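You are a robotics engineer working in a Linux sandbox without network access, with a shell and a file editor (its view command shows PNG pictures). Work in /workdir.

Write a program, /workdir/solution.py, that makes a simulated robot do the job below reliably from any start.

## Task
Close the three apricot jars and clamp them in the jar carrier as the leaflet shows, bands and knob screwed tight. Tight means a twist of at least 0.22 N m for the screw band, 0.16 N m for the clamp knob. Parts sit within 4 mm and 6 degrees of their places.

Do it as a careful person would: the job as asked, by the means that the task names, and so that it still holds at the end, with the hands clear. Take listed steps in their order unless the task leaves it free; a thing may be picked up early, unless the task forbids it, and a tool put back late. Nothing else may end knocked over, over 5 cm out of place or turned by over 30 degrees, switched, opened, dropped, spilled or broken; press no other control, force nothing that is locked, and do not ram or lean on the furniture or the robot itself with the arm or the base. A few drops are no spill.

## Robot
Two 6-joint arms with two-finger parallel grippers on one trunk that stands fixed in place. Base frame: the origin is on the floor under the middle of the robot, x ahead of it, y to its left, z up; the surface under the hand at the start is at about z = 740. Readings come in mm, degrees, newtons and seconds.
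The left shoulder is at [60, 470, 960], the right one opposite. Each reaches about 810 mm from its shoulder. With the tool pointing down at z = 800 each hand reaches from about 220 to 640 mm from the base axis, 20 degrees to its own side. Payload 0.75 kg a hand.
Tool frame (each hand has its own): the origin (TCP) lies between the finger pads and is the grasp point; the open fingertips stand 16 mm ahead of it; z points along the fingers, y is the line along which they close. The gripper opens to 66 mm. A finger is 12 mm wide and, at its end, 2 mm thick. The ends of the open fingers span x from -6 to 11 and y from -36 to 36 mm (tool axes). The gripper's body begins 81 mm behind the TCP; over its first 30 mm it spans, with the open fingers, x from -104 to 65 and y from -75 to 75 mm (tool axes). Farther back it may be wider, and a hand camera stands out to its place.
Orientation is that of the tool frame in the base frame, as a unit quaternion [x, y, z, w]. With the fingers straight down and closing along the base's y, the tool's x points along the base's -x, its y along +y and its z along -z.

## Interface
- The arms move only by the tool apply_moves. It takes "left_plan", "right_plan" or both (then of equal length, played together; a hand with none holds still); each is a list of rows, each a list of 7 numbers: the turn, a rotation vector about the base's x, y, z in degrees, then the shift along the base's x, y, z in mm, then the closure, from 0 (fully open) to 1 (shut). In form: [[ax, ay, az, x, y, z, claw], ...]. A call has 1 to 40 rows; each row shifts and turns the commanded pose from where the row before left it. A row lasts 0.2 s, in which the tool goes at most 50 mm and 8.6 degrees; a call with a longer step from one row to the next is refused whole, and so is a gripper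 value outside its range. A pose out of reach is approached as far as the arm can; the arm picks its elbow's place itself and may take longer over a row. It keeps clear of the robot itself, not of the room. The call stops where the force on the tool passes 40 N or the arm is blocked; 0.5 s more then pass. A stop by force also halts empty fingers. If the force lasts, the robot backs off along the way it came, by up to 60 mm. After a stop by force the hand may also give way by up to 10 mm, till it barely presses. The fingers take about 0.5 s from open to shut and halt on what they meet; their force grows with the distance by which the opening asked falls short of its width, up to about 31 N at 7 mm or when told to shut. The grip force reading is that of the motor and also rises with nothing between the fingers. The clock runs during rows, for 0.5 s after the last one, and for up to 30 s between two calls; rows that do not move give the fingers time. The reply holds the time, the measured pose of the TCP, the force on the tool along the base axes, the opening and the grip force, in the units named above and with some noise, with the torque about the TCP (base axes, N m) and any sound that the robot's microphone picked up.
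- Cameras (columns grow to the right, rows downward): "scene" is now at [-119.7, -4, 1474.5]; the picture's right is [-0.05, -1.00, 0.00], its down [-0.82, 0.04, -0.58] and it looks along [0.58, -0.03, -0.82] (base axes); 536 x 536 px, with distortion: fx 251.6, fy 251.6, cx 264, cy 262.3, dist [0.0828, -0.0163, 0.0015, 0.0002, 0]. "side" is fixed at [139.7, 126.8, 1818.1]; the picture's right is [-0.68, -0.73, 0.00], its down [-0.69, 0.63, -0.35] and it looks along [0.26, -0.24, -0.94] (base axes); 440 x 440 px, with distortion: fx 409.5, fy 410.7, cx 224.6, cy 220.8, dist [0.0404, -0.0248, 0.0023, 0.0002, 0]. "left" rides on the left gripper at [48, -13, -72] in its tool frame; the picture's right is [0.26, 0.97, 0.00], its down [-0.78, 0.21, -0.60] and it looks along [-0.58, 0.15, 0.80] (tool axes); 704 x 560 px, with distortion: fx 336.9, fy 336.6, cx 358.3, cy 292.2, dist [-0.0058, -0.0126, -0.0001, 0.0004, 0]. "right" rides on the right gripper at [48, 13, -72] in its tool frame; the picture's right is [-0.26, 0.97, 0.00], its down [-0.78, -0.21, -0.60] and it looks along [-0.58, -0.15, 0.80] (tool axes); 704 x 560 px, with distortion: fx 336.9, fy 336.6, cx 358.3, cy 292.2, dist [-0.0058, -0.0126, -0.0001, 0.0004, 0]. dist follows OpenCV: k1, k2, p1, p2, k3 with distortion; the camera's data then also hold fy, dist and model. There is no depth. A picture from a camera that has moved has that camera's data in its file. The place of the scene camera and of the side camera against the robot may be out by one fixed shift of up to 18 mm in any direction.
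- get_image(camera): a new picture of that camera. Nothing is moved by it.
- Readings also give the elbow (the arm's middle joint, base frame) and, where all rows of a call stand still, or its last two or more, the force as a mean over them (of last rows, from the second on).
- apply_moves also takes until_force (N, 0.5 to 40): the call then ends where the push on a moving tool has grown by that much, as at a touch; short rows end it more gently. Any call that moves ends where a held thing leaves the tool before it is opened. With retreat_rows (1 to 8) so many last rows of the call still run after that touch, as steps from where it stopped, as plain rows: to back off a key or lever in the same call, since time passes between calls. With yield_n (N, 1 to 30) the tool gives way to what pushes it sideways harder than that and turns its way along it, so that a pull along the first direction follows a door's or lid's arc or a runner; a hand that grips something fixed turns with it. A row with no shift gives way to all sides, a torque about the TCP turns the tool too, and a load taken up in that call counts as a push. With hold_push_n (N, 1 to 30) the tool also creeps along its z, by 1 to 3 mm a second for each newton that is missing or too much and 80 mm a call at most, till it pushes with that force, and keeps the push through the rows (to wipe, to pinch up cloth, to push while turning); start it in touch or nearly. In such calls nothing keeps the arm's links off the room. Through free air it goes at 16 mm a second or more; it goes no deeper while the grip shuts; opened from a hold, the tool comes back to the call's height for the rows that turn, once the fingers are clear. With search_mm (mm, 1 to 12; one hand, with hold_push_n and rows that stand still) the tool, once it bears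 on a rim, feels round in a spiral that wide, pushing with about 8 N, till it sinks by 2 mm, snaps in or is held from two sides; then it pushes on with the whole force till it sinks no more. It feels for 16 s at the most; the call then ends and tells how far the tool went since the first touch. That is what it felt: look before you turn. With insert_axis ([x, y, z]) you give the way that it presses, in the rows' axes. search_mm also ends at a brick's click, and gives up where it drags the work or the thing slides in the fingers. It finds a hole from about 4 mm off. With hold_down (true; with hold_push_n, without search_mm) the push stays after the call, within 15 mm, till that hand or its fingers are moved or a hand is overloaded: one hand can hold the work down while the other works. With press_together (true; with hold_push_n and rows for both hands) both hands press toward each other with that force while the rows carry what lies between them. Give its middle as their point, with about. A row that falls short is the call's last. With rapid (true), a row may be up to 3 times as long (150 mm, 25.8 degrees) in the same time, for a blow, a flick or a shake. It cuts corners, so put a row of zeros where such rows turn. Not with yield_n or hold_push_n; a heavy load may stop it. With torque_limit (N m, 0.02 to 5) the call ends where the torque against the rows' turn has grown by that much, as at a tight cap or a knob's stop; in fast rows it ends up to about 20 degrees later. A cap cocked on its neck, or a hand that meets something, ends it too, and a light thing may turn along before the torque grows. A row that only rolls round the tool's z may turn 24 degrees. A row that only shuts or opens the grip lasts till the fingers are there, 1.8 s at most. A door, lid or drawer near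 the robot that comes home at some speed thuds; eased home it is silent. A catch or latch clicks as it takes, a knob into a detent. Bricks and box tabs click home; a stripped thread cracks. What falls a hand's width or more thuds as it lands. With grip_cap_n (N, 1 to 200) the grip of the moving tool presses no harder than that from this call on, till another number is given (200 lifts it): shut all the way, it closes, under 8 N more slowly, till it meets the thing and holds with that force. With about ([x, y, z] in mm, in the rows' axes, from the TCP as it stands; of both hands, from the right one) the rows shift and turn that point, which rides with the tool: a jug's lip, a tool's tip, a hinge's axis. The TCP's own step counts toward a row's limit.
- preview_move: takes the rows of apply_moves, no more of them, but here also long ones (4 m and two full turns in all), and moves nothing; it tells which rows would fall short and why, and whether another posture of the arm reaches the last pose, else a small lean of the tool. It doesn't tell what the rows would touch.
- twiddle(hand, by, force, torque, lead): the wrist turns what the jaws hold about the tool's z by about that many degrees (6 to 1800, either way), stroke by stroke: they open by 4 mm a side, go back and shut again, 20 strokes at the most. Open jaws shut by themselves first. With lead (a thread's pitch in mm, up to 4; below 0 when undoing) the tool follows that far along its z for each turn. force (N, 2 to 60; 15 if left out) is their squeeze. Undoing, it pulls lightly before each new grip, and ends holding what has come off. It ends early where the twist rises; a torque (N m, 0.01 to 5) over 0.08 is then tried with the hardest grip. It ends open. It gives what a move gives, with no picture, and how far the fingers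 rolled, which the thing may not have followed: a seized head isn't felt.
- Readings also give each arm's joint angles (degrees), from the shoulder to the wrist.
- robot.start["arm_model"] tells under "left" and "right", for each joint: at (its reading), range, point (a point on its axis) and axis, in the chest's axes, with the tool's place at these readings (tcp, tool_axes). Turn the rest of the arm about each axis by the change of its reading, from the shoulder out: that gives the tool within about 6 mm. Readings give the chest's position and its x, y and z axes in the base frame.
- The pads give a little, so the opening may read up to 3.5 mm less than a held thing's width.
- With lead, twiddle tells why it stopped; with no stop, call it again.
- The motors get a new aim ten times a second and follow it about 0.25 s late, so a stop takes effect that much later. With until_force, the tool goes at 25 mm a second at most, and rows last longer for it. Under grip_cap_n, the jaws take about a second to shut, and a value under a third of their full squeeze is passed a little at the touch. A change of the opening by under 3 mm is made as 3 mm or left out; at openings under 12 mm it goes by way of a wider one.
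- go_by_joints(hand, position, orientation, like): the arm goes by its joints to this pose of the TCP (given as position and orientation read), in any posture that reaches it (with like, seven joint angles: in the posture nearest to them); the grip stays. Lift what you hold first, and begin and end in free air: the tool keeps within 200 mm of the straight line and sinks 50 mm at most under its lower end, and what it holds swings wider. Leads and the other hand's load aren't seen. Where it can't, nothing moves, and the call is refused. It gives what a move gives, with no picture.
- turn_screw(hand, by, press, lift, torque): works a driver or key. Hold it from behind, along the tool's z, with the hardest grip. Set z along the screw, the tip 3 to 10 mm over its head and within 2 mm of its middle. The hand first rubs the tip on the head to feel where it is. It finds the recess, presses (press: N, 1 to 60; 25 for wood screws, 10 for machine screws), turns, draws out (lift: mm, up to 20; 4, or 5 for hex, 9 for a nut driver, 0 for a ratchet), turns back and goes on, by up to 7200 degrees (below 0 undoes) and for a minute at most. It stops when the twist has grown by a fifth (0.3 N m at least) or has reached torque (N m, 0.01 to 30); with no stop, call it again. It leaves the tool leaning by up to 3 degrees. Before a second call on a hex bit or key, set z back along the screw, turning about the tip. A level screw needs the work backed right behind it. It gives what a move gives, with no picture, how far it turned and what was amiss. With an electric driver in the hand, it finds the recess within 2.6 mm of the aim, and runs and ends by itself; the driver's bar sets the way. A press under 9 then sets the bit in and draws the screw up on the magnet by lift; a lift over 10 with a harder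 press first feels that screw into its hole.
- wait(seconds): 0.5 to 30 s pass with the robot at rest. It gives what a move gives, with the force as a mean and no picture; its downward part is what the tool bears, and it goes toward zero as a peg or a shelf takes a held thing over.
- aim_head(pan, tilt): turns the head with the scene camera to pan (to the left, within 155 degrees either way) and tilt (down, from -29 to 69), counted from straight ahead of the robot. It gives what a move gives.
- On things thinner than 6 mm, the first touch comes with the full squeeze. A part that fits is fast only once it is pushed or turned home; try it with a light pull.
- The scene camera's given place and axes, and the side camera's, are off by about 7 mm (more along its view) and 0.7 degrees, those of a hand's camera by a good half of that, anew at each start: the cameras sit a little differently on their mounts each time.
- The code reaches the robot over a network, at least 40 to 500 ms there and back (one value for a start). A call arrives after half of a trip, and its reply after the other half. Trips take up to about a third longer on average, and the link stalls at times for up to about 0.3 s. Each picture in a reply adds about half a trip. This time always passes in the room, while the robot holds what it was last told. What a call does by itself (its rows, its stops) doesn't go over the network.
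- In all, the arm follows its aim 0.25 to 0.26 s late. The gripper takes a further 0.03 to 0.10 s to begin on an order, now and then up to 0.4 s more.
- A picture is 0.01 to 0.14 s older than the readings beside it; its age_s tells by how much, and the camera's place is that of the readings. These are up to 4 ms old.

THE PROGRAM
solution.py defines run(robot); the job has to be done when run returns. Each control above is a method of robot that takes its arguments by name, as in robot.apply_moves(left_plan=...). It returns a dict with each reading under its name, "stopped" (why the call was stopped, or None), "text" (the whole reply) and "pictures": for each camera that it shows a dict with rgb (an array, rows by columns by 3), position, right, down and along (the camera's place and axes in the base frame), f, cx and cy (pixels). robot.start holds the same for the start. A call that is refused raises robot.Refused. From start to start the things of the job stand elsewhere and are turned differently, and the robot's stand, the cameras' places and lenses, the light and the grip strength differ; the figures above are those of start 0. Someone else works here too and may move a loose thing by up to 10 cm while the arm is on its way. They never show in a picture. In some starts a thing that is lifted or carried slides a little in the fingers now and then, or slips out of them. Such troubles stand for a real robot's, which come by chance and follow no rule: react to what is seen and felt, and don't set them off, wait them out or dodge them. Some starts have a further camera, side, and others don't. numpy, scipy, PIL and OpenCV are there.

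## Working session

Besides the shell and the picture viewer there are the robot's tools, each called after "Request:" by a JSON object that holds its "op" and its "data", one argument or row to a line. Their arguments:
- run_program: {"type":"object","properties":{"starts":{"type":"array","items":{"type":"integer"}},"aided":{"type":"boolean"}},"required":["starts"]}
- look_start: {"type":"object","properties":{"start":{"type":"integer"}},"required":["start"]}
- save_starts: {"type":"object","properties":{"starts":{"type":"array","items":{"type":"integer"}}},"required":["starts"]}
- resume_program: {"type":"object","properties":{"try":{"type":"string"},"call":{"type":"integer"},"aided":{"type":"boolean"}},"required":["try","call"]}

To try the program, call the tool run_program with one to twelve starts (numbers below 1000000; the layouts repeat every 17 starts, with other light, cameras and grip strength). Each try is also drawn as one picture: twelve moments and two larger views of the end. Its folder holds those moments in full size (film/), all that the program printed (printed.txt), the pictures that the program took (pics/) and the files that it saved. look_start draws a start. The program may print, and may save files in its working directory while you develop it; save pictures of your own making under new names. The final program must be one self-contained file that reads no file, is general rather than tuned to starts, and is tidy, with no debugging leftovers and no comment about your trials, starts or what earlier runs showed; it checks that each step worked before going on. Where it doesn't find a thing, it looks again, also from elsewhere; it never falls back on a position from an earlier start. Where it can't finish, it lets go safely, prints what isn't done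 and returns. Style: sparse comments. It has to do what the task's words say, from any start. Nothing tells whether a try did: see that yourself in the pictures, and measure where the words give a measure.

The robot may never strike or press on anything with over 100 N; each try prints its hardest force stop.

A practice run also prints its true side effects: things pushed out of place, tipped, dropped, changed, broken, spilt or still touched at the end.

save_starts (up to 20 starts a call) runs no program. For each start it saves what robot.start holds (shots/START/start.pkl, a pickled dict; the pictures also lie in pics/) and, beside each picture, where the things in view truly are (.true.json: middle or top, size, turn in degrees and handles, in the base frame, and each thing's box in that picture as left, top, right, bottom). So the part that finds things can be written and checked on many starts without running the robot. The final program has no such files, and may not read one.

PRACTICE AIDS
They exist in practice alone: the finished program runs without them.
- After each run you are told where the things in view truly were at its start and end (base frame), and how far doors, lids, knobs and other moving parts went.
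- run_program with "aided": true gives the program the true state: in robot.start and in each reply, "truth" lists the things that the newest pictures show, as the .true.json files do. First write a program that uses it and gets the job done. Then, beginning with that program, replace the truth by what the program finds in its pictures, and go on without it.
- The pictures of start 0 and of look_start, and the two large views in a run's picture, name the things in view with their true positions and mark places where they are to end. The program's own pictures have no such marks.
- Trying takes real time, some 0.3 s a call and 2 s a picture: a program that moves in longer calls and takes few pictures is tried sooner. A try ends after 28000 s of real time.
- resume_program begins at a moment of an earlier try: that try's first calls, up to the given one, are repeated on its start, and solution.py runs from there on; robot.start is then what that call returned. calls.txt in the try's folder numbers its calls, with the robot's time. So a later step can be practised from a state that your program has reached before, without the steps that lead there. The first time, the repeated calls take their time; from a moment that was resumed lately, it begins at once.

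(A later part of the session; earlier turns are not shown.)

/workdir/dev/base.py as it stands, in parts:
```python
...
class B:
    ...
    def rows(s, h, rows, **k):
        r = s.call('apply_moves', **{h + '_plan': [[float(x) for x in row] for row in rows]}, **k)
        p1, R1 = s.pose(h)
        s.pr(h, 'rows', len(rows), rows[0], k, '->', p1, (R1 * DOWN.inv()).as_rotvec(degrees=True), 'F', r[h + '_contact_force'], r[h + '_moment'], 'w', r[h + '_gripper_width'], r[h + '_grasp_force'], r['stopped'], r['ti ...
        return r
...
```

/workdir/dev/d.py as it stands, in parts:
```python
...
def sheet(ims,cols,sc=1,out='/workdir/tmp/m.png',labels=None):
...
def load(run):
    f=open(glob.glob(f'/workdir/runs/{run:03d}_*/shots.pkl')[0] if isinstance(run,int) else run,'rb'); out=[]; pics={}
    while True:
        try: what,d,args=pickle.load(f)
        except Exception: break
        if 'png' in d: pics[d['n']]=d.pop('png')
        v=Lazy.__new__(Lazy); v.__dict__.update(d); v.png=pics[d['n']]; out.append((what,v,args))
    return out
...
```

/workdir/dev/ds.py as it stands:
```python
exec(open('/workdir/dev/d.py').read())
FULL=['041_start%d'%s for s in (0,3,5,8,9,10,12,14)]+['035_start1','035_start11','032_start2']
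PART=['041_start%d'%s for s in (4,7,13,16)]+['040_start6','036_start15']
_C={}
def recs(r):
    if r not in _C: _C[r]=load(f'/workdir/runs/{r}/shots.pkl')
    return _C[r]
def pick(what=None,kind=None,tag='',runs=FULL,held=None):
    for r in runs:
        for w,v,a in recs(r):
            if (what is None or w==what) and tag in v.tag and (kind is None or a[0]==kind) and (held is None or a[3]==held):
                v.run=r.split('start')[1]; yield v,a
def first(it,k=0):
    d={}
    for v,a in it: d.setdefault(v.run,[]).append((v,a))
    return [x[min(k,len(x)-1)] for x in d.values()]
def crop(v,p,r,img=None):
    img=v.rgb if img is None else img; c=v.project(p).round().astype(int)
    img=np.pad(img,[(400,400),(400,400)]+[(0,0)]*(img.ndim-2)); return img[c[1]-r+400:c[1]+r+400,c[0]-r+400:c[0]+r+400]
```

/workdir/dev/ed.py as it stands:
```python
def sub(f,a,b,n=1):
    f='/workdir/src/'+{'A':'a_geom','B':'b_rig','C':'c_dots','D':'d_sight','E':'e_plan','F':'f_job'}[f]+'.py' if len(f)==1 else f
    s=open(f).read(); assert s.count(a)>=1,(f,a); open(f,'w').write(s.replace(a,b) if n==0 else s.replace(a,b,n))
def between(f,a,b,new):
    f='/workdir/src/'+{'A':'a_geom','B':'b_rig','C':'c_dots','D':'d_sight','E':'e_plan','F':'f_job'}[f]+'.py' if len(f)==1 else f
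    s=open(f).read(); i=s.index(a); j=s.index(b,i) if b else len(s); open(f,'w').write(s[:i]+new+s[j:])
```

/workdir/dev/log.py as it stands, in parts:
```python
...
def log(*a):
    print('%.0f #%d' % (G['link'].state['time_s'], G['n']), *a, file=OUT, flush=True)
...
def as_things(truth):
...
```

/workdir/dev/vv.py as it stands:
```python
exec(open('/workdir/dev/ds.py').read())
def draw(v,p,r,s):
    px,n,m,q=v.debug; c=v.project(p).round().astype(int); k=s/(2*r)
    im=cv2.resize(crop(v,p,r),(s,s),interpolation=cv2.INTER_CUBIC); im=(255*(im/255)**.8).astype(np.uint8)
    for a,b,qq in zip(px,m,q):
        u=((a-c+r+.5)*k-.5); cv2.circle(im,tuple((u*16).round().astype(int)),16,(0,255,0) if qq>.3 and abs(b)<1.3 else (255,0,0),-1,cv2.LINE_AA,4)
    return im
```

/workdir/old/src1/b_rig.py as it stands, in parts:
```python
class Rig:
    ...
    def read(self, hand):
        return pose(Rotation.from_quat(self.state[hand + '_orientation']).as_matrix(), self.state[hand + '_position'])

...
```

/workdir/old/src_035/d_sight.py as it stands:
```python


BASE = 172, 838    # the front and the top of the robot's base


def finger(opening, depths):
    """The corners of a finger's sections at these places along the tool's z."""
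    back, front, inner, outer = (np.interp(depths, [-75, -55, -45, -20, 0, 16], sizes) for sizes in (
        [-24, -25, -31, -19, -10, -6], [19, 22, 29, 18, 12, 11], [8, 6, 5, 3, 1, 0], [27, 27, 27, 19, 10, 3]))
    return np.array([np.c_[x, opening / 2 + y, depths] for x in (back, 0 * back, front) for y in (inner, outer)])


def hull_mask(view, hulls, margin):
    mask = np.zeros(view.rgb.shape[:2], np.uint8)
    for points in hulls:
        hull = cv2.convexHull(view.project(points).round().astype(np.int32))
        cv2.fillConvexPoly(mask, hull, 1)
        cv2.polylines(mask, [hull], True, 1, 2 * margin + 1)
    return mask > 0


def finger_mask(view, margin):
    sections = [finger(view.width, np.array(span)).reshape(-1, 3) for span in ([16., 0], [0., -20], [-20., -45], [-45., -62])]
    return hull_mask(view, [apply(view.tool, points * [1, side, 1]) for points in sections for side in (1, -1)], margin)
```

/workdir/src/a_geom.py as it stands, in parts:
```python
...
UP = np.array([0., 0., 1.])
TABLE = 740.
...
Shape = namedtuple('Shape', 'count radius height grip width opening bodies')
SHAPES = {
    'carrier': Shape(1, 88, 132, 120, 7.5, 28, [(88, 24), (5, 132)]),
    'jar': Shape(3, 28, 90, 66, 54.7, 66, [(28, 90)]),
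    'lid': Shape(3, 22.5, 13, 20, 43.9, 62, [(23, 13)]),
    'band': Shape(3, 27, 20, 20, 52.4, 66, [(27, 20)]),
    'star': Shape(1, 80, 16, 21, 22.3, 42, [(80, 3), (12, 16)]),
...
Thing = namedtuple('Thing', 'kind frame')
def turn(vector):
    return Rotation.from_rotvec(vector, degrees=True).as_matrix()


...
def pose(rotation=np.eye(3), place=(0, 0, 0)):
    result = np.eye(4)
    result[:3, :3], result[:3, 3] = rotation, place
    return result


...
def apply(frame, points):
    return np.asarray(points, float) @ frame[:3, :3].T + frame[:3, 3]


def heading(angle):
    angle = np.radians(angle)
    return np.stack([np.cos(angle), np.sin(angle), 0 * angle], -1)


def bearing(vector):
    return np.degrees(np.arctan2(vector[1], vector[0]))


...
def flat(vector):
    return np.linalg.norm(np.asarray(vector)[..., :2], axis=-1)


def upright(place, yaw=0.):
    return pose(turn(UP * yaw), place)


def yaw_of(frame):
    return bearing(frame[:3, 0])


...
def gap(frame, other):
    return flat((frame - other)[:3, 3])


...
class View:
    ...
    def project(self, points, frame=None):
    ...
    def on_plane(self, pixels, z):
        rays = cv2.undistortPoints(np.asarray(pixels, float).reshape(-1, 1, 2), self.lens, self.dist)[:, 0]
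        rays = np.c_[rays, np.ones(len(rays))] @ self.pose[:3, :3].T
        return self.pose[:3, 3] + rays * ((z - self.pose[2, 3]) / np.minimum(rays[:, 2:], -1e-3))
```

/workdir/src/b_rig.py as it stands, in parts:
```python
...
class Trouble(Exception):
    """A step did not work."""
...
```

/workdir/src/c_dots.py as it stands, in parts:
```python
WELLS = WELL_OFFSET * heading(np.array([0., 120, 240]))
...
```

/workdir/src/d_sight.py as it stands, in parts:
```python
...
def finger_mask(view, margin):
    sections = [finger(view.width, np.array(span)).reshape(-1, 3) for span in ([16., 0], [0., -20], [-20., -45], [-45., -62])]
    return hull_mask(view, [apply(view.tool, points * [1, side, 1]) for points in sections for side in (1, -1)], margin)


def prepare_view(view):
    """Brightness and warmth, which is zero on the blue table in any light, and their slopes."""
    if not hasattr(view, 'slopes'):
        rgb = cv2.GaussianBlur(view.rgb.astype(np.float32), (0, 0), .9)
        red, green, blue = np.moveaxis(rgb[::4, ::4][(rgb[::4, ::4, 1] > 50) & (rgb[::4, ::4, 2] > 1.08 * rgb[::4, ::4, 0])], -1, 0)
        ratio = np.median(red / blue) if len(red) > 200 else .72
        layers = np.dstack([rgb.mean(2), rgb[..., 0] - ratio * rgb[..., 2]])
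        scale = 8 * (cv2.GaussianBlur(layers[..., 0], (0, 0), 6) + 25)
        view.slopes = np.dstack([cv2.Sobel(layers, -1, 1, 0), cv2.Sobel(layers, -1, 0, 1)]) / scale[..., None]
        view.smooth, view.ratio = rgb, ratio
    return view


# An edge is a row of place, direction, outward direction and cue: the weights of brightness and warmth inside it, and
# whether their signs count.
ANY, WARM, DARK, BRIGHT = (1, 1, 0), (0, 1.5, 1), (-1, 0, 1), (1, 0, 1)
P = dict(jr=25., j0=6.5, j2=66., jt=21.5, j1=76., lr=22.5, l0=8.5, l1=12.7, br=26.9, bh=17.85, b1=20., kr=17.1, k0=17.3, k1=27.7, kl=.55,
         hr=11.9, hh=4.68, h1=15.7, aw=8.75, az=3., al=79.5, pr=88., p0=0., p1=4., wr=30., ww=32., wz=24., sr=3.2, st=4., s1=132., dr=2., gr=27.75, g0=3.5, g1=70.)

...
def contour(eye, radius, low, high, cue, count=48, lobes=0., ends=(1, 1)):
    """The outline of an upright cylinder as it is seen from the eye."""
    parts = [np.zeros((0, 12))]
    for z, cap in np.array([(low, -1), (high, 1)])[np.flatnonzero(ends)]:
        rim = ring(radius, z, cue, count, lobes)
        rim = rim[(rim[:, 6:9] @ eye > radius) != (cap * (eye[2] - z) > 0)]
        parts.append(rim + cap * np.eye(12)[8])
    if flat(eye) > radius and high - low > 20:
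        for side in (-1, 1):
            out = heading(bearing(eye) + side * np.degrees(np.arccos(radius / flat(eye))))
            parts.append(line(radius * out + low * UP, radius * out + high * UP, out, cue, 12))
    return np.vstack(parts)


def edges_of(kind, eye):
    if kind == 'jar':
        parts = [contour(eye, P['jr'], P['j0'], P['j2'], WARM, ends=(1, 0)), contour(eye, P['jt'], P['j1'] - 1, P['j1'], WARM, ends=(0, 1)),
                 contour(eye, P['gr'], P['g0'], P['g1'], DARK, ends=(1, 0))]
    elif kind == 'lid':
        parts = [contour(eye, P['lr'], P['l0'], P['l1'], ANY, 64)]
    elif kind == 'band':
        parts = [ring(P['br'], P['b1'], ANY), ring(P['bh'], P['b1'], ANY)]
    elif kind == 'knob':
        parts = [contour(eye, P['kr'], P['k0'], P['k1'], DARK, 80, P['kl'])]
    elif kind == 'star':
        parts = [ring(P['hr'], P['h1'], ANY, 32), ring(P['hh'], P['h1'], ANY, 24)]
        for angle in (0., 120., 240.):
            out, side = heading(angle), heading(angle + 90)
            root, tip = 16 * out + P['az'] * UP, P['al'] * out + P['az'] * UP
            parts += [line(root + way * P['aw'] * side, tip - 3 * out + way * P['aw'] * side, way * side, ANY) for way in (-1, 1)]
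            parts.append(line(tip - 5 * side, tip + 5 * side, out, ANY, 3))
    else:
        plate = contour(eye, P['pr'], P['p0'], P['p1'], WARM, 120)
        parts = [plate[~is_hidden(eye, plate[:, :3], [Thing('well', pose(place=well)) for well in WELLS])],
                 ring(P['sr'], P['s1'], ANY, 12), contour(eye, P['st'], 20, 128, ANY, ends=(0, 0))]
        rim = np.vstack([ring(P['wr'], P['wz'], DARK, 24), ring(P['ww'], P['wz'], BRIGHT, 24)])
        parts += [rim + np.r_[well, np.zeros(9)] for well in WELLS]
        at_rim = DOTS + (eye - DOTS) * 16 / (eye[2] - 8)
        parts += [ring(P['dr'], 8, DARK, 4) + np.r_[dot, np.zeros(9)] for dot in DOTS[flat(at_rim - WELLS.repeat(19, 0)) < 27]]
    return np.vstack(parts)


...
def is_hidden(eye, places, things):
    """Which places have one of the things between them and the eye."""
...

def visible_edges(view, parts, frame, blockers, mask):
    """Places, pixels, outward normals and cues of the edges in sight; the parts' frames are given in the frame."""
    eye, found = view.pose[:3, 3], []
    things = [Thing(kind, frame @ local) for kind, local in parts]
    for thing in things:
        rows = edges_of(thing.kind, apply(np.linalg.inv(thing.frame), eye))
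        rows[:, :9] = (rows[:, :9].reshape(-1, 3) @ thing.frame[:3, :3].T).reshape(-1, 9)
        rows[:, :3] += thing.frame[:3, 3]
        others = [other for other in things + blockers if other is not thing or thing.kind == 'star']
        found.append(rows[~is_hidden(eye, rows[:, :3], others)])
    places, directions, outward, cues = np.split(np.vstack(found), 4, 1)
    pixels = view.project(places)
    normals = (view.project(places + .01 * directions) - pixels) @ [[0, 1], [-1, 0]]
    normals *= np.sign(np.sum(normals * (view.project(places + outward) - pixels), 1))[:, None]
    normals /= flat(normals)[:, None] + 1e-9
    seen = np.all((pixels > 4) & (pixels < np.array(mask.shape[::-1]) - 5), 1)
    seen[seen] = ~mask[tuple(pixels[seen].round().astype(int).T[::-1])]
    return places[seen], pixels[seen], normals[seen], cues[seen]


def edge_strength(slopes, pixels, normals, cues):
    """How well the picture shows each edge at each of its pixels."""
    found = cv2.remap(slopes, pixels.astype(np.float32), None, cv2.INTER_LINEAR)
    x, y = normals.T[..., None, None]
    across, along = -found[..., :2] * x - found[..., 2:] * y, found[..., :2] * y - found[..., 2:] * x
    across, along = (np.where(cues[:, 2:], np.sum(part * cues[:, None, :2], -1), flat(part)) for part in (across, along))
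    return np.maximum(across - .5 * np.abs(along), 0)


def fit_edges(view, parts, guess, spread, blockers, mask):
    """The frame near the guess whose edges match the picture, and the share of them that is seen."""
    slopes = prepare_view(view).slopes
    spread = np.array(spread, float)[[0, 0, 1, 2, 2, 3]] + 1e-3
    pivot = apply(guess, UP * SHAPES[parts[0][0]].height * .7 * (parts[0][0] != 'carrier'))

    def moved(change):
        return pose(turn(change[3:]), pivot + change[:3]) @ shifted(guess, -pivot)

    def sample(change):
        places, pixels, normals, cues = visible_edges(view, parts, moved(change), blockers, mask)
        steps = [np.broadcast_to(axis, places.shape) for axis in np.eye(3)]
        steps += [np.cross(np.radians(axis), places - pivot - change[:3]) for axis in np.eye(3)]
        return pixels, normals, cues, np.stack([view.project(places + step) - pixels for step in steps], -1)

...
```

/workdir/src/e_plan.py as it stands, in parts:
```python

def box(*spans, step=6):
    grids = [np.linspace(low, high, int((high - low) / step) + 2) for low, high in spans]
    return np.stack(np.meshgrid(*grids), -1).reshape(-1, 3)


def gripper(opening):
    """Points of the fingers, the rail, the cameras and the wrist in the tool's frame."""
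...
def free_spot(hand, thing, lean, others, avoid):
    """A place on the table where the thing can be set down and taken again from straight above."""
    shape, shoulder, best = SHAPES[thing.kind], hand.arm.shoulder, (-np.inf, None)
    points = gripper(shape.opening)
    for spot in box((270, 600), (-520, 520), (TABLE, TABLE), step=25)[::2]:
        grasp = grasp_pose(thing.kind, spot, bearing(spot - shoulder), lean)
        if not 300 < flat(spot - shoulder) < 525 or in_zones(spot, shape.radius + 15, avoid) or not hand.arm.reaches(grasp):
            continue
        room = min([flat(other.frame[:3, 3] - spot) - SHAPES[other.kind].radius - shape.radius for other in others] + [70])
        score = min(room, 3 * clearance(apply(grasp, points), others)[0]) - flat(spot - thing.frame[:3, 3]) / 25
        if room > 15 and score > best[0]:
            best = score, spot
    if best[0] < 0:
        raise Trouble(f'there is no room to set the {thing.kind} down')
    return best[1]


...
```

```bash
cd /workdir; cat > tmp/e.py <<'E'
exec(open('dev/ed.py').read())
sub('D',"pr=88., p0=0., p1=4., wr=30., ww=32., wz=24., sr=3.2, st=4., s1=132., dr=2.,","pr=87.8, p0=-.7, p1=5.5, wr=30.8, ww=32.6, wz=23., sr=3.4, st=3.9, s1=131.3, dr=2.15,")
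between('D',"def prepare_view(view):","# An edge is a row",'''def ramp(values, low, high):
    return np.clip((values - low) / (high - low), 0, 1)


def table_colour(rgb, mask):
    """The colour that the blue table has, or would have, at each pixel."""
    small = cv2.resize(rgb, None, fx=.125, fy=.125, interpolation=cv2.INTER_AREA)
    red, green, blue = np.moveaxis(np.log(small), -1, 0)
    table = (green > 3.8) & (blue - red > .1) & (blue - green > -.03) & ~mask[4::8, 4::8]
    if table.sum() < 30:
        raise Trouble('the table is not in sight')
    table &= np.abs(blue - red - np.median((blue - red)[table])) < .1
    layers = np.dstack([small, np.ones_like(red)]) * table[..., None]
    sums = cv2.GaussianBlur(layers, (0, 0), 5) + .01 * layers.mean((0, 1))
    return cv2.resize(sums[..., :3] / sums[..., 3:], rgb.shape[1::-1])


def analyse(view):
    """Adds the slopes of brightness and warmth, and how much each pixel looks like each kind of thing."""
    if not hasattr(view, 'slopes'):
        rgb, view.fingers = cv2.GaussianBlur(view.rgb.astype(np.float32), (0, 0), .9) + 4, finger_mask(view, 1)
        table = table_colour(rgb, view.fingers)
        layers = np.dstack([rgb.mean(2), rgb[..., 0] - np.median(table[::8, ::8, 0] / table[::8, ::8, 2]) * rgb[..., 2]])
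        scale = 8 * (cv2.GaussianBlur(layers[..., 0], (0, 0), 6) + 21)
        view.slopes = np.dstack([cv2.Sobel(layers, -1, 1, 0), cv2.Sobel(layers, -1, 0, 1)]) / scale[..., None]
        relative = np.log(rgb / table)
        light, warmth = relative.mean(2), relative[..., 0] - relative[..., 2]
        golden = ramp(warmth, .5, .8) * ramp(light, -1.5, -1.1)
        grey = ramp(warmth, .08, .18) * ramp(warmth, .7, .5) * ramp(light, -.9, -.6)
        view.looks = {'jar': golden, 'band': golden, 'lid': grey * ramp(light, -.05, .15), 'star': grey, 'carrier': grey + golden,
                      'knob': ramp(light, -.3, -.8) * ramp(warmth, 1.1, .8), 'table': ramp(np.abs(warmth), .2, .1) * ramp(light, -1, -.7)}
    return view


''')
sub('D',"slopes = prepare_view(view).slopes","slopes = analyse(view).slopes")
sub('D',"def visible_edges(view, parts, frame, blockers, mask):",'''def in_sight(view, places, blockers):
    pixels = view.project(places).round().astype(int)
    seen = np.all((pixels > 4) & (pixels < np.array(view.rgb.shape[1::-1]) - 5), 1)
    seen[seen] = ~view.fingers[tuple(pixels[seen].T[::-1])] & ~is_hidden(view.pose[:3, 3], places[seen], blockers)
    return seen


def visible_edges(view, parts, frame, blockers):''')
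sub('D',"found.append(rows[~is_hidden(eye, rows[:, :3], others)])","found.append(rows[in_sight(view, rows[:, :3], others)])")
between('D',"    seen = np.all((pixels > 4) & (pixels < np.array(mask","\n\ndef edge_strength","    return places, pixels, normals, cues\n")
sub('D',"def fit_edges(view, parts, guess, spread, blockers, mask):","def fit_edges(view, parts, guess, spread, blockers=()):")
sub('D',"moved(change), blockers, mask)","moved(change), list(blockers))")
s=open('src/d_sight.py').read()
s+='''

def circles(*sizes):
    return np.vstack([radius * heading(np.arange(0., 360, 20)) + z * UP for radius, z in sizes])


# Points of each thing that show its colour, points around it that show the table, and the share of its edges to be seen.
Looks = namedtuple('Looks', 'own around edges')
LOOKS = {
    'jar': Looks(circles((18, 12), (12, 40), (17, 70)), circles((40, 10), (38, 70)), .25),
    'lid': Looks(circles((9, 13), (18, 13)), circles((32, 6)), .55),
    'band': Looks(circles((22.4, 20)), circles((4, 10), (38, 10)), .6),
    'knob': Looks(circles((7, 28), (13, 25)), circles((27, 18)), .4),
    'star': Looks(np.vstack([reach * WELLS + 3 * UP for reach in np.linspace(.35, 1.4, 8)]),
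                  np.vstack([reach * WELLS @ turn(UP * side) for reach in (.7, 1.3) for side in (-60, -30, 30)] + [1.75 * WELLS]), .55),
    'carrier': Looks(circles((20, 6), (45, 6), (65, 6), (80, 6)), circles((104, 0), (112, 0)), .5),
}


def share(view, layer, places, blockers=()):
    """How much the places in sight look like the layer."""
    pixels = view.project(places[in_sight(view, places, blockers)]).round().astype(int)
    return view.looks[layer][tuple(pixels.T[::-1])].sum() / max(len(pixels), .25 * len(places))


def measure(view, kind, guess, spread, blockers=()):
    """The frame of the thing that the view shows near the guess, or None."""
    frame, support = fit_edges(view, [Thing(kind, np.eye(4))], guess, spread, blockers)
    view.scores = support, share(view, kind, apply(frame, LOOKS[kind].own), blockers)
    return frame if support > LOOKS[kind].edges and view.scores[1] > .5 else None


GRID = np.dstack(np.broadcast_arrays(*np.ogrid[140:840:3., -740:740:3.], TABLE))
REGION = (GRID[..., 0] > 200) & (GRID[..., 0] < 770) & (np.abs(GRID[..., 1]) < 660)


def match_points(view, layer, points, unseen):
    """For each place of the grid, how much these points around it look like the layer."""
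    total = 0
    for z in np.unique(points[:, 2]):
        kernel = np.zeros((81, 81), np.float32)
        np.add.at(kernel, tuple((points[points[:, 2] == z, :2] / 3 + 40.5).astype(int).T), 1 / len(points))
        pixels = view.project(GRID + z * UP).astype(np.float32)
        layer = np.where(view.fingers, np.float32(unseen), layer)
        total += cv2.filter2D(cv2.blur(cv2.remap(layer, pixels, None, cv2.INTER_LINEAR, borderValue=unseen), (2, 2)), -1, kernel)
    return total


def candidates(view, kind, yaws=(0,)):
    looks = LOOKS[kind]
    scores = np.array([match_points(view, analyse(view).looks[kind], looks.own @ turn(-UP * yaw), .2)
                       * match_points(view, view.looks['table'], looks.around @ turn(-UP * yaw), .5) for yaw in yaws])
    best = scores.max(0) * REGION
    for row, column in np.argwhere((best > .35) & (best == ndimage.maximum_filter(best, 17))):
        yield best[row, column], upright(GRID[row, column], yaws[scores[:, row, column].argmax()])
'''
open('src/d_sight.py','w').write(s)
E
python tmp/e.py; cat > tmp/a.py <<'E'
exec(open('/workdir/dev/ds.py').read())
R=[]
t0=time.time()
for r in FULL+PART:
    S=[(v,a) for v,a in pick('spot',None,'',[r])]; S=S[:12]+S[12::8]
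    for v,a in S:
        try: analyse(v)
        except Trouble as e: print(r,v.n,e); continue
        T=as_things(v.truth)
        for kind in ('jar','lid','band','knob','star'):
            for sc,g in candidates(v,kind,range(0,120,10) if kind=='star' else (0,)):
                if any(gap(g,h[1])<(85 if h[0]=='carrier' else 30) for h in a[0]): continue
                f,s=fit_edges(v,[(kind,np.eye(4))],g,(3,1.5,0,12 if kind=='knob' else 4))
                near=sorted(T,key=lambda t:gap(t.frame,f)+(t.kind!=kind)*20)
                ok=bool(near) and near[0].kind==kind and gap(near[0].frame,f)<22
                R.append((r,v.n,v.tag,kind,ok,sc,s,share(v,kind,apply(f,LOOKS[kind].own)),in_sight(v,apply(f,LOOKS[kind].own),[]).mean(),f[:3,3],near[0] if near else None))
        for k in ('rgb','looks','slopes','fingers'): v.__dict__.pop(k)
    print(r,len(S),round(time.time()-t0),end='; ',flush=True)
    if time.time()-t0>450: break
pickle.dump([x[:-1]+(tuple(x[-1]) if x[-1] else None,) for x in R],open('tmp/sp.pkl','wb'))
np.set_printoptions(precision=2)
for kind in ('jar','lid','band','knob','star'):
    for ok in (True,False):
        A=np.array([x[5:9] for x in R if x[3]==kind and x[4]==ok]).reshape(-1,4)
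        if len(A): print(kind,ok,len(A),*np.quantile(A,[0,.05,.25,.5] if ok else [.5,.75,.95,1],0).T)
E
time python tmp/a.py
```

```text
041_start0 19 9; 041_start3 15 16; 041_start5 18 25; 041_start8 15 32; 041_start9 16 40; 041_start10 17 48; 041_start12 20 58; 041_start14 15 65; 035_start1 26 78; 035_start11 20 89; 032_start2 24 101; 041_start4 13 108; 041_start7 19 117; 041_start13 7 the table is not in sight
041_start13 8 the table is not in sight
041_start13 9 the table is not in sight
041_start13 10 the table is not in sight
041_start13 11 the table is not in sight
041_start13 12 the table is not in sight
041_start13 35 the table is not in sight
041_start13 52 the table is not in sight
041_start13 17 121; 041_start16 18 130; 040_start6 13 136; 036_start15 17 146; jar True 159 [0.35 0.41 0.59 0.67] [0.19 0.54 0.65 0.74] [0.6  0.73 0.87 0.92] [0.26 0.46 1.   1.  ]
jar False 248 [0.48 0.54 0.59 0.61] [0.27 0.32 0.46 0.59] [0.59 0.66 0.76 0.99] [1. 1. 1. 1.]
lid True 213 [0.36 0.46 0.84 0.98] [0.38 0.72 0.92 1.  ] [0.57 0.87 1.   1.  ] [0.22 0.44 1.   1.  ]
lid False 385 [0.39 0.47 0.53 0.58] [0.38 0.47 0.58 0.69] [0.95 1.   1.   1.  ] [1. 1. 1. 1.]
band True 170 [0.35 0.37 0.46 0.54] [0.72 0.98 1.   1.  ] [0.39 1.   1.   1.  ] [0.28 0.61 1.   1.  ]
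band False 67 [0.36 0.38 0.46 0.51] [0.43 0.52 0.63 0.7 ] [0.6  0.94 1.   1.  ] [1. 1. 1. 1.]
knob True 76 [0.48 0.61 0.79 0.9 ] [0.33 0.6  0.78 0.82] [0.83 0.89 0.97 1.  ] [0.28 0.49 0.94 1.  ]
knob False 80 [0.38 0.42 0.62 0.79] [0.56 0.64 0.84 0.96] [0.92 0.98 1.   1.  ] [1. 1. 1. 1.]
star True 128 [0.35 0.43 0.74 0.95] [0.5  0.87 0.97 0.99] [0.64 1.   1.   1.  ] [0.29 0.35 0.75 1.  ]
star False 1448 [0.41 0.45 0.5  0.64] [0.31 0.41 0.48 0.64] [0.67 0.67 0.8  1.  ] [1. 1. 1. 1.]
real	2m26.744s
user	2m27.772s
sys	0m3.262s
```

```bash
cd /workdir; cat > tmp/a.py <<'E'
exec(open('/workdir/dev/ds.py').read())
R=pickle.load(open('tmp/sp.pkl','rb'))
V_={(r,v.n):v for r in FULL+PART for v,a in pick('spot',None,'',[r])}
ims=[];L=[]
for n in (9,35): ims.append(cv2.resize(V_['041_start13',n].rgb,(180,180))); L.append('13 %d'%n)
for kind,k in (('knob',14),('jar',8),('lid',4),('star',4)):
    F=[x for x in R if x[3]==kind and not x[4] and not (kind in('knob','jar') and x[-1] and x[-1][0]=='band' and flat(x[-1][1][:3,3]-x[9])<25)]
    for x in sorted(F,key=lambda x:-x[6]*x[7])[:k]:
        ims.append(crop(V_[x[0],x[1]],x[9]+15*UP,90)); L.append('%s %s e%.2f t%.2f v%.1f'%(x[0][9:],kind,x[6],x[5],x[8]))
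sheet(ims,8,1,labels=L)
np.set_printoptions(precision=2)
for r in FULL+PART:
    o=[]
    for n in (3,9):
        v=V_[r,n]; c=np.log(cv2.blur(v.rgb,(9,9))[20:150:8,200:500:8].reshape(-1,3)+4.); o.append(np.median(np.c_[c[:,1],c[:,2]-c[:,0],c[:,2]-c[:,1]],0))
    print(r[9:],*o,end='; ')
E
time python tmp/a.py
```

```text
0 [4.96 0.37 0.09] [4.88 0.36 0.11]; 3 [4.87 0.35 0.06] [4.85 0.34 0.07]; 5 [5.05 0.32 0.06] [5.11 0.37 0.08]; 8 [5.   0.39 0.12] [5.11 0.27 0.06]; 9 [4.68 0.33 0.03] [4.96 0.3  0.04]; 10 [4.71 0.28 0.04] [5.   0.34 0.07]; 12 [4.84 0.28 0.03] [4.91 0.34 0.07]; 14 [4.86 0.29 0.05] [4.98 0.25 0.03]; 1 [4.8  0.21 0.04] [4.79 0.22 0.03]; 11 [5.2  0.24 0.05] [5.09 0.28 0.07]; 2 [4.84 0.21 0.02] [4.88 0.29 0.05]; 4 [5.01 0.42 0.12] [5.14 0.43 0.16]; 7 [5.08 0.31 0.06] [5.1  0.31 0.07]; 13 [ 4.93  0.22 -0.01] [ 4.84  0.18 -0.06]; 16 [4.81 0.26 0.01] [ 5.04  0.22 -0.01]; 6 [4.96 0.53 0.15] [4.88 0.51 0.17]; 15 [4.85 0.37 0.09] [4.92 0.36 0.08]; 
real	0m1.350s
user	0m1.073s
sys	0m0.452s
```

View /workdir/tmp/m.png

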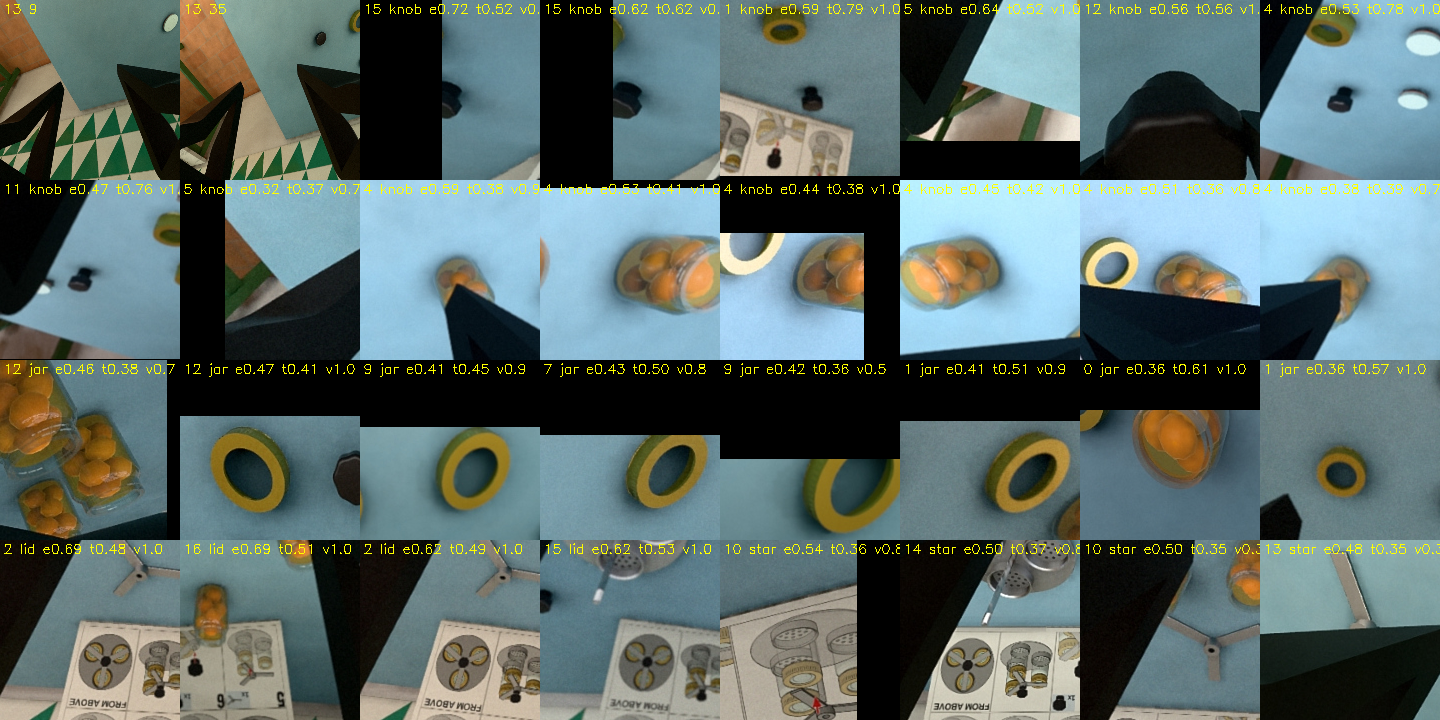

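```bash
cd /workdir; cat > tmp/a.py <<'E'
exec(open('/workdir/dev/ds.py').read())
ims=[];L=[];seen=set()
for w,v,a in recs('041_start7'):
    if v.n in seen: continue
    seen.add(v.n)
    for t in v.truth or []:
        if t['name'].endswith('jar') and t['tilt']>45:
            c=np.array(t['centre']); px=v.project(c)
            if 30<px[0]<680 and 30<px[1]<500 and not finger_mask(v,1)[int(px[1]),int(px[0])]:
                ims.append(cv2.resize(crop(v,c,int(337*80/np.linalg.norm(c-v.pose[:3,3]))),(240,240))); L.append('%d d%d %s'%(v.n,np.linalg.norm(c-v.pose[:3,3]),v.tag[-12:])); last=t
print(len(ims),last); k=max(len(ims)//18,1)
sheet(ims[::k][:18],6,1,labels=L[::k])
E
time python tmp/a.py
```

```text
34 {'name': 'apricot jar', 'centre': [362.0, -439.0, 804.0], 'size': [56.0, 56.0, 90.0], 'yaw': 97.0, 'tilt': 89, 'foot_top_z': [766.0, 842.0]}
real	0m0.508s
user	0m0.655s
sys	0m0.057s
```

View /workdir/tmp/m.png

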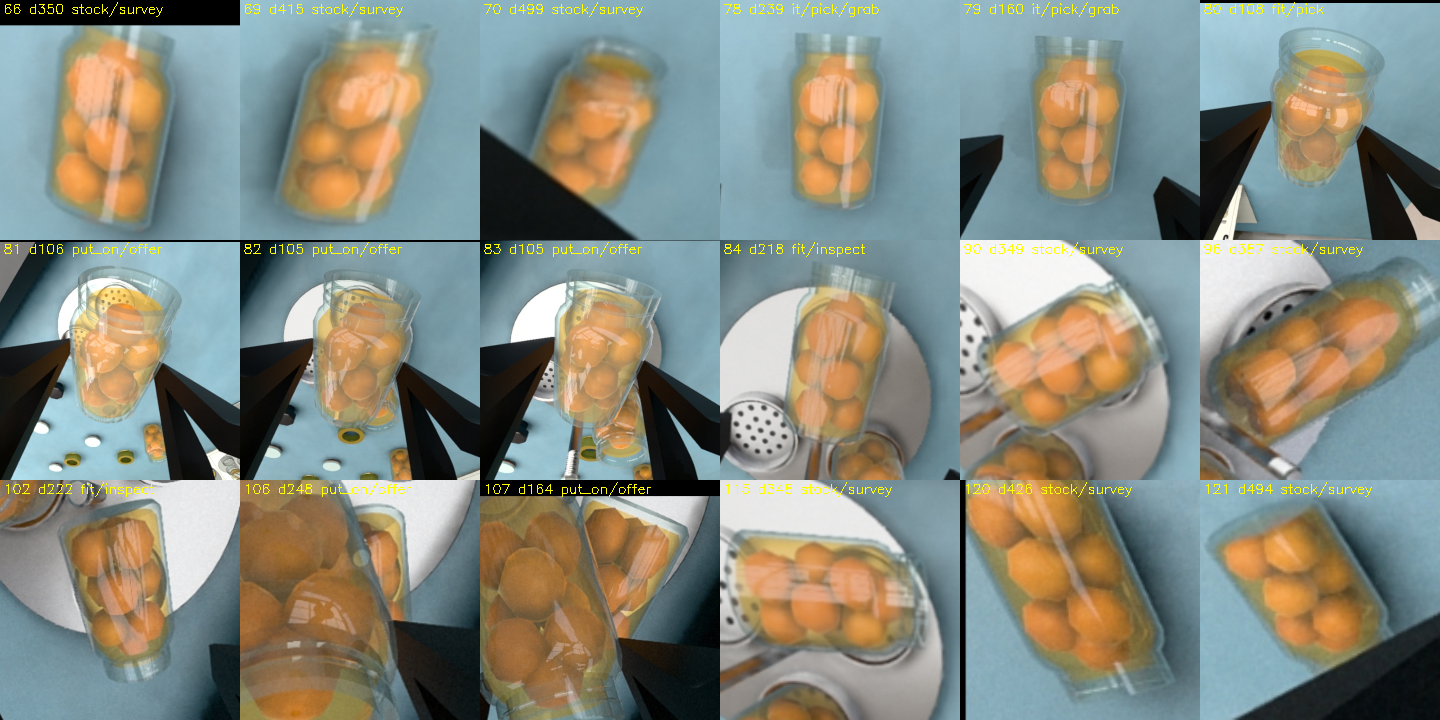

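```bash
cd /workdir; cat > tmp/e.py <<'E'
exec(open('dev/ed.py').read())
sub('A',"    'lid': Shape(3,","    'fallen jar': Shape(3, 48, 56, 30, 54.7, 66, [(50, 56)]),\n    'lid': Shape(3,")
between('D',"def table_colour(rgb, mask):","def analyse(view):",'''def over_table(places):
    return (places[..., 0] > 200) & (places[..., 0] < 770) & (np.abs(places[..., 1]) < 660)


def table_colour(view, rgb):
    """The colour that the table, the bluest thing there, has or would have at each pixel."""
    small = cv2.resize(rgb, None, fx=1 / 8, fy=1 / 8, interpolation=cv2.INTER_AREA)
    places = view.on_plane(np.indices(small.shape[:2]).T.swapaxes(0, 1)[..., ::-1] * 8 + 4, TABLE).reshape(small.shape)
    table, blueness = over_table(places) & (small[..., 1] > 45) & ~view.fingers[4::8, 4::8], np.log(small[..., 2] / small[..., 0])
    if table.sum() < 30:
        raise Trouble('the table is not in sight')
    for level in (.85, .5):
        table &= np.abs(blueness - np.quantile(blueness[table], level, method='nearest')) < .11
    layers = np.dstack([small, np.ones_like(blueness)]) * table[..., None]
    sums = cv2.GaussianBlur(layers, (0, 0), 5) + .01 * layers.mean((0, 1))
    return cv2.resize(sums[..., :3] / sums[..., 3:], rgb.shape[1::-1])


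''')
sub('D',"table_colour(rgb, view.fingers)","table_colour(view, rgb)")
sub('D',"{'jar': golden, 'band': golden, 'lid'","{'jar': golden, 'fallen jar': golden, 'band': golden, 'lid'")
sub('D',"high - low > 20:","high - low > 11:")
sub('D',"radius * out + high * UP, out, cue, 12))","radius * out + high * UP, out, cue, int((high - low) / 5) + 2))")
sub('D',"contour(eye, P['gr'], P['g0'], P['g1'], DARK, ends=(1, 0))]","contour(eye, P['gr'], P['g0'], P['g1'], DARK, ends=(1, 0)), contour(eye, P['nr'], 77.5, P['n1'], ANY, 32, ends=(0, 1))]")
sub('D',"gr=27.75,","nr=22., n1=90., gr=27.75,")
sub('D',"pivot = apply(guess, UP * SHAPES[parts[0][0]].height * .7 * (parts[0][0] != 'carrier'))","pivot = apply(guess @ parts[0].frame, UP * SHAPES[parts[0].kind].height * .7)")
between('D',"# Points of each thing that show",None,'''LYING = pose(turn([0, 90, 0]), [-45, 0, 28])    # a fallen jar, in the frame under its middle


def model(kind):
    return [Thing('jar', LYING) if kind == 'fallen jar' else Thing(kind, np.eye(4))]


# Points of a thing that show its colour, points around it that show the table, the share of its edges that has to be
# seen, and the turns in which it is sought.
Looks = namedtuple('Looks', 'own around edges yaws')
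LOOKS = {
    'jar': Looks(circles((18, 12), (12, 40), (17, 70)), circles((40, 10), (38, 70)), .3, [0]),
    'fallen jar': Looks(box((-32, 22), (-18, 18), (28, 28), step=9), circles((40, 28)) * [1.5, 1, 1], .4, range(0, 360, 15)),
    'lid': Looks(circles((9, 13), (18, 13)), circles((32, 6)), .55, [0]),
    'band': Looks(circles((22.4, 20)), circles((38, 10)), .7, [0]),
    'knob': Looks(circles((7, 28), (13, 25)), circles((27, 18)), .4, [0]),
    'star': Looks(np.vstack([reach * WELLS + 3 * UP for reach in np.linspace(.35, 1.4, 8)]),
                  np.vstack([reach * WELLS @ turn(UP * side) for reach in (.7, 1.3) for side in (-60, -30, 30)]), .6, range(0, 120, 10)),
}
GRID = np.dstack(np.broadcast_arrays(*np.ogrid[140:840:3., -740:740:3.], TABLE))


def share(view, layer, places, blockers=()):
    """How much the places in sight look like the layer."""
    pixels = view.project(places[in_sight(view, places, blockers)]).round().astype(int)
    return view.looks[layer][tuple(pixels.T[::-1])].sum() / max(len(pixels), .25 * len(places))


def recognise(view, kind, guess, spread, blockers=()):
    """The frame of the thing near the guess, and how well it matches; zero if it does not."""
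    frame, support = fit_edges(view, model(kind), guess, spread, blockers)
    colour = share(view, kind, apply(frame, LOOKS[kind].own), blockers)
    view.scores = support, colour
    return frame, support * colour * (support > LOOKS[kind].edges and colour > .55)


def measure(view, kind, guess, spread):
    frame, match = recognise(view, kind, guess, spread)
    return frame if match else None


def top_view(view, layer, z, unseen):
    pixels = view.project(GRID + z * UP).astype(np.float32)
    return cv2.remap(np.where(view.fingers, np.float32(unseen), layer), pixels, None, cv2.INTER_LINEAR, borderValue=unseen)


def match_points(view, layer, points, yaws, unseen):
    """For each turn and each place of the grid, how much these points around it look like the layer."""
    scores = np.zeros((len(yaws), *GRID.shape[:2]), np.float32)
    for z in np.unique(points[:, 2]):
        plane = top_view(view, view.looks[layer], z, unseen)
        for score, yaw in zip(scores, yaws):
            kernel = np.zeros((61, 61), np.float32)
            np.add.at(kernel, tuple((points[points[:, 2] == z] @ turn(-UP * yaw) / 3 + 30.5).astype(int).T[:2]), 1 / len(points))
            score += cv2.filter2D(plane, -1, kernel)
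    return scores


def candidates(view, kind):
    own, around, _, yaws = LOOKS[kind]
    scores = match_points(view, kind, own, yaws, .2) ** 2 * match_points(view, 'table', around, yaws, .6)
    best = scores.max(0) * over_table(GRID) * (flat(GRID - view.pose[:3, 3]) < 1.3 * (view.pose[2, 3] - TABLE))
    for row, column in np.argwhere((best > .35) & (best == ndimage.maximum_filter(best, 17))):
        for flip in (0, 180) if kind == 'fallen jar' else [0]:
            yield upright(GRID[row, column], yaws[scores[:, row, column].argmax()] + flip)


def overlap(thing, other):
    reach = sum(14 if kind == 'star' else SHAPES[kind].radius * .9 for kind, _ in (thing, other))
    return gap(thing.frame, other.frame) < (80 if thing.kind == other.kind == 'star' else reach)


def spot(views, known):
    """The things on the table that the views show beside the known ones, the surest first."""
    found, things = [], []
    for view in map(analyse, views):
        finds = []
        for kind, looks in LOOKS.items():
            for guess in candidates(view, kind):
                frame, match = recognise(view, kind, guess, (3, 1, 0, 12 if kind == 'knob' else 4), known)
                match *= in_sight(view, apply(frame, looks.own), known).mean()
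                if match > .6 * looks.edges + .1 and not any(overlap(Thing(kind, frame), other) for other in known):
                    finds.append((match, Thing(kind, upright([*frame[:2, 3], TABLE], yaw_of(frame))), view))
        found += finds
    for match, thing, view in sorted(found, key=lambda find: -find[0]):
        if not any(overlap(thing, other) for other in things):
            things.append(thing)
    spot.found = found
    return things
''')
sub('E','''def box(*spans, step=6):
    grids = [np.linspace(low, high, int((high - low) / step) + 2) for low, high in spans]
    return np.stack(np.meshgrid(*grids), -1).reshape(-1, 3)


''','')
sub('A',"def bearing(vector):",'''def box(*spans, step=6):
    grids = [np.linspace(low, high, int(np.ceil((high - low) / step)) + 1) for low, high in spans]
    return np.stack(np.meshgrid(*grids), -1).reshape(-1, 3)


def bearing(vector):''')
sub('E',"step=25)[::2]:","step=25):")
E
python tmp/e.py; cat > dev/sp.py <<'E'
exec(open('/workdir/dev/ds.py').read())
def truth_things(vs):
    T=[]
    for v in vs:
        for t,raw in zip(as_things(v.truth),[x for x in v.truth if x['name'].split()[-1] in SHAPES]):
            if raw['tilt']>45: t=Thing('fallen '+t.kind,upright([*raw['centre'][:2],raw['foot_top_z'][0]],raw['yaw']))
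            T=[o for o in T if gap(o.frame,t.frame)>20]+[t]
    return T
R=[]
for r in (sys.argv[1:] or FULL+PART):
    A=[(v,a) for v,a in pick('spot',None,'survey',[r])]
    for i in range(0,len(A),12):
        vs=[v for v,a in A[i:i+12]]; known=[Thing(*h) for h in A[i][1][0]]; t0=time.time()
        T=[t for t in truth_things(vs) if t.kind!='carrier' and t.frame[2,3]<745]; F=spot(vs,known); o=[]
        best=lambda t:max(m for m,x,v in spot.found if x is t)
        for t in T:
            c=[f for f in F if f.kind==t.kind and gap(f.frame,t.frame)<25]
            n=sum(x.kind==t.kind and gap(x.frame,t.frame)<25 for m,x,v in spot.found)
            rival=max([m for m,x,v in spot.found if x.kind!=t.kind and overlap(x,t)]+[0])
            if not c: o.append('MISS %s %s'%(t.kind,t.frame[:2,3].round()))
            else:
                R.append((t.kind,best(c[0]),n,gap(c[0].frame,t.frame),rival))
                if rival>best(c[0])-.1: o.append('close %s %.2f %.2f'%(t.kind,best(c[0]),rival))
        for f in F:
            if not any(f.kind==t.kind and gap(f.frame,t.frame)<25 for t in T): o.append('EXTRA %s %s %.2f'%(f.kind,f.frame[:2,3].round(),best(f)))
        print(r[4:],i,len(T),'%.0fs'%(time.time()-t0),*o,flush=True)
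        for v in vs:
            for k in ('rgb','looks','slopes','fingers'): v.__dict__.pop(k)
np.set_printoptions(precision=2)
for k in LOOKS:
    A=np.array([x[1:] for x in R if x[0]==k])
    if len(A): print(k,len(A),'match,n,gap,rival',*np.quantile(A,[0,.1,.5,1],0).T)
E
time python dev/sp.py
```

```text
start0 0 11 7s close jar 0.83 0.75 EXTRA fallen jar [551. 665.] 0.52
start0 12 11 7s close jar 0.71 0.66 EXTRA fallen jar [328. 670.] 0.42
start0 24 7 7s
start0 36 2 6s EXTRA fallen jar [347. 667.] 0.40
start3 0 11 7s EXTRA lid [764. 274.] 0.46
start5 0 11 8s EXTRA fallen jar [ 432. -669.] 0.43
start5 12 10 8s MISS jar [427. 324.] EXTRA fallen jar [433. 317.] 0.63 EXTRA fallen jar [ 431. -671.] 0.42
start5 24 0 7s
start8 0 11 8s
start9 0 11 8s close jar 0.60 0.53 EXTRA lid [763. -37.] 0.56
start10 0 11 8s EXTRA lid [ 746. -104.] 0.59 EXTRA fallen jar [334. 665.] 0.54 EXTRA star [729. 266.] 0.50
start10 12 7 7s EXTRA fallen jar [330. 667.] 0.60 EXTRA lid [747. -99.] 0.56
start12 0 11 7s EXTRA lid [753. 322.] 0.48
start12 12 11 7s close jar 0.66 0.58 close jar 0.67 0.62 EXTRA lid [735.  79.] 0.56
start12 24 11 7s close jar 0.61 0.52 EXTRA lid [752. 322.] 0.55
start12 36 2 6s
start14 0 11 7s
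start1 0 11 8s
start1 12 2 7s
start1 24 2 7s
start1 36 2 7s EXTRA fallen jar [ 567. -667.] 0.38
start1 48 2 7s EXTRA fallen jar [ 570. -663.] 0.37
start1 60 0 7s
start1 72 0 7s
start1 84 0 7s
start11 0 11 7s close jar 0.72 0.68 EXTRA lid [ 758. -162.] 0.57
start11 12 1 6s EXTRA lid [772. 217.] 0.53
start11 24 1 6s
start11 36 1 6s
start2 0 11 7s EXTRA lid [765.  86.] 0.56
start2 12 11 7s
start2 24 6 6s
start2 36 6 6sTraceback (most recent call last):
  File "/workdir/dev/sp.py", line 19, in <module>
    rival=max([m for m,x,v in spot.found if x.kind!=t.kind and overlap(x,t)]+[0])
                                                               ~~~~~~~^^^^^
  File "<string>", line 299, in overlap
  File "<string>", line 299, in <genexpr>
KeyError: 'fallen band'

real	3m56.888s
user	3m54.652s
sys	0m5.326s
```

```bash
cd /workdir; cat > tmp/a.py <<'E'
exec(open('/workdir/dev/vv.py').read())
from scipy.optimize import minimize
S=[]
for tag,held,k in (('fit/pick/grab',False,0),('fit/pick',True,0),('shift/pick',True,0)):
    for v,a in first(pick('measure','jar',tag,FULL[:8],held),k):
        f,s=fit_edges(v,model('jar'),a[1],a[2] if held else (5,.5,0,0))
        if s>.25: S.append((v,'jar',f,(1.,.4,0,0) if not held else (1.,2,1.5,0)))
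V_={v.n:v for w,v,a in recs('041_start7')}
ims=[];L=[]
for n in (66,69,78,79):
    v=V_[n]; t=[t for t in v.truth if t['name'].endswith('jar') and t['tilt']>45][0]
    f,s=max((fit_edges(v,model('fallen jar'),upright([*t['centre'][:2],TABLE],y),(4,1,0,4)) for y in range(0,360,15)),key=lambda x:x[1])
    print(n,s,yaw_of(f),t['yaw'],f[:3,3],t['centre'])
    S+= [(v,'fallen jar',f,(1.,1,0,1))]*2
keys='jr,j0,j2,jt,j1,gr,g0,g1,nr,n1'.split(',')
def cost(x):
    P.update(zip(keys,x)); c=[]
    for v,k,g,sp in S:
        fit_edges(v,model(k),g,sp); _,_,mm,q=v.debug; c.append(np.mean(q*np.exp(-.5*(mm/1.)**2)))
    return -np.mean(c)
x0=np.array([P[k] for k in keys]); t=time.time(); print(len(S),cost(x0),time.time()-t)
st=np.array([.5,2,2,.6,2,.4,2,2,.7,1.5])
r=minimize(cost,x0,method='Nelder-Mead',options=dict(maxfev=160,initial_simplex=np.vstack([x0,x0+np.diag(st)])))
print(r.fun,dict(zip(keys,r.x.round(2).tolist())))
P.update(zip(keys,r.x))
for v,k,g,sp in S[::4][:5]+S[-8::2]+S[-9:-8]:
    f,s=fit_edges(v,model(k),g,sp); c=apply(f@model(k)[0].frame,50*UP); ims.append(draw(v,c,int(337*70/np.linalg.norm(c-v.pose[:3,3])),300)); L.append('%.2f'%s)
sheet(ims,5,1,labels=L)
E
time python tmp/a.py
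```

```text
66 0.583941605839416 -176.1866247285785 -81.0 [461.9 413.4 739.5] [457.0, 417.0, 767.0]
69 0.6842105263157895 -173.9116826693418 -81.0 [460.  414.  739.7] [457.0, 417.0, 767.0]
78 0.5592105263157895 -174.69442986810267 -81.0 [461.5 414.1 739.1] [457.0, 417.0, 767.0]
79 0.5100671140939598 -175.22001049199474 -81.0 [459.6 414.7 741.3] [457.0, 417.0, 767.0]
29 -0.4559279276700944 0.5903189182281494
-0.5404273765987699 {'jr': 25.05, 'j0': 7.6, 'j2': 68.81, 'jt': 19.13, 'j1': 79.7, 'gr': 27.58, 'g0': 3.4, 'g1': 66.38, 'nr': 22.84, 'n1': 88.91}
real	1m33.329s
user	1m32.716s
sys	0m0.767s
```

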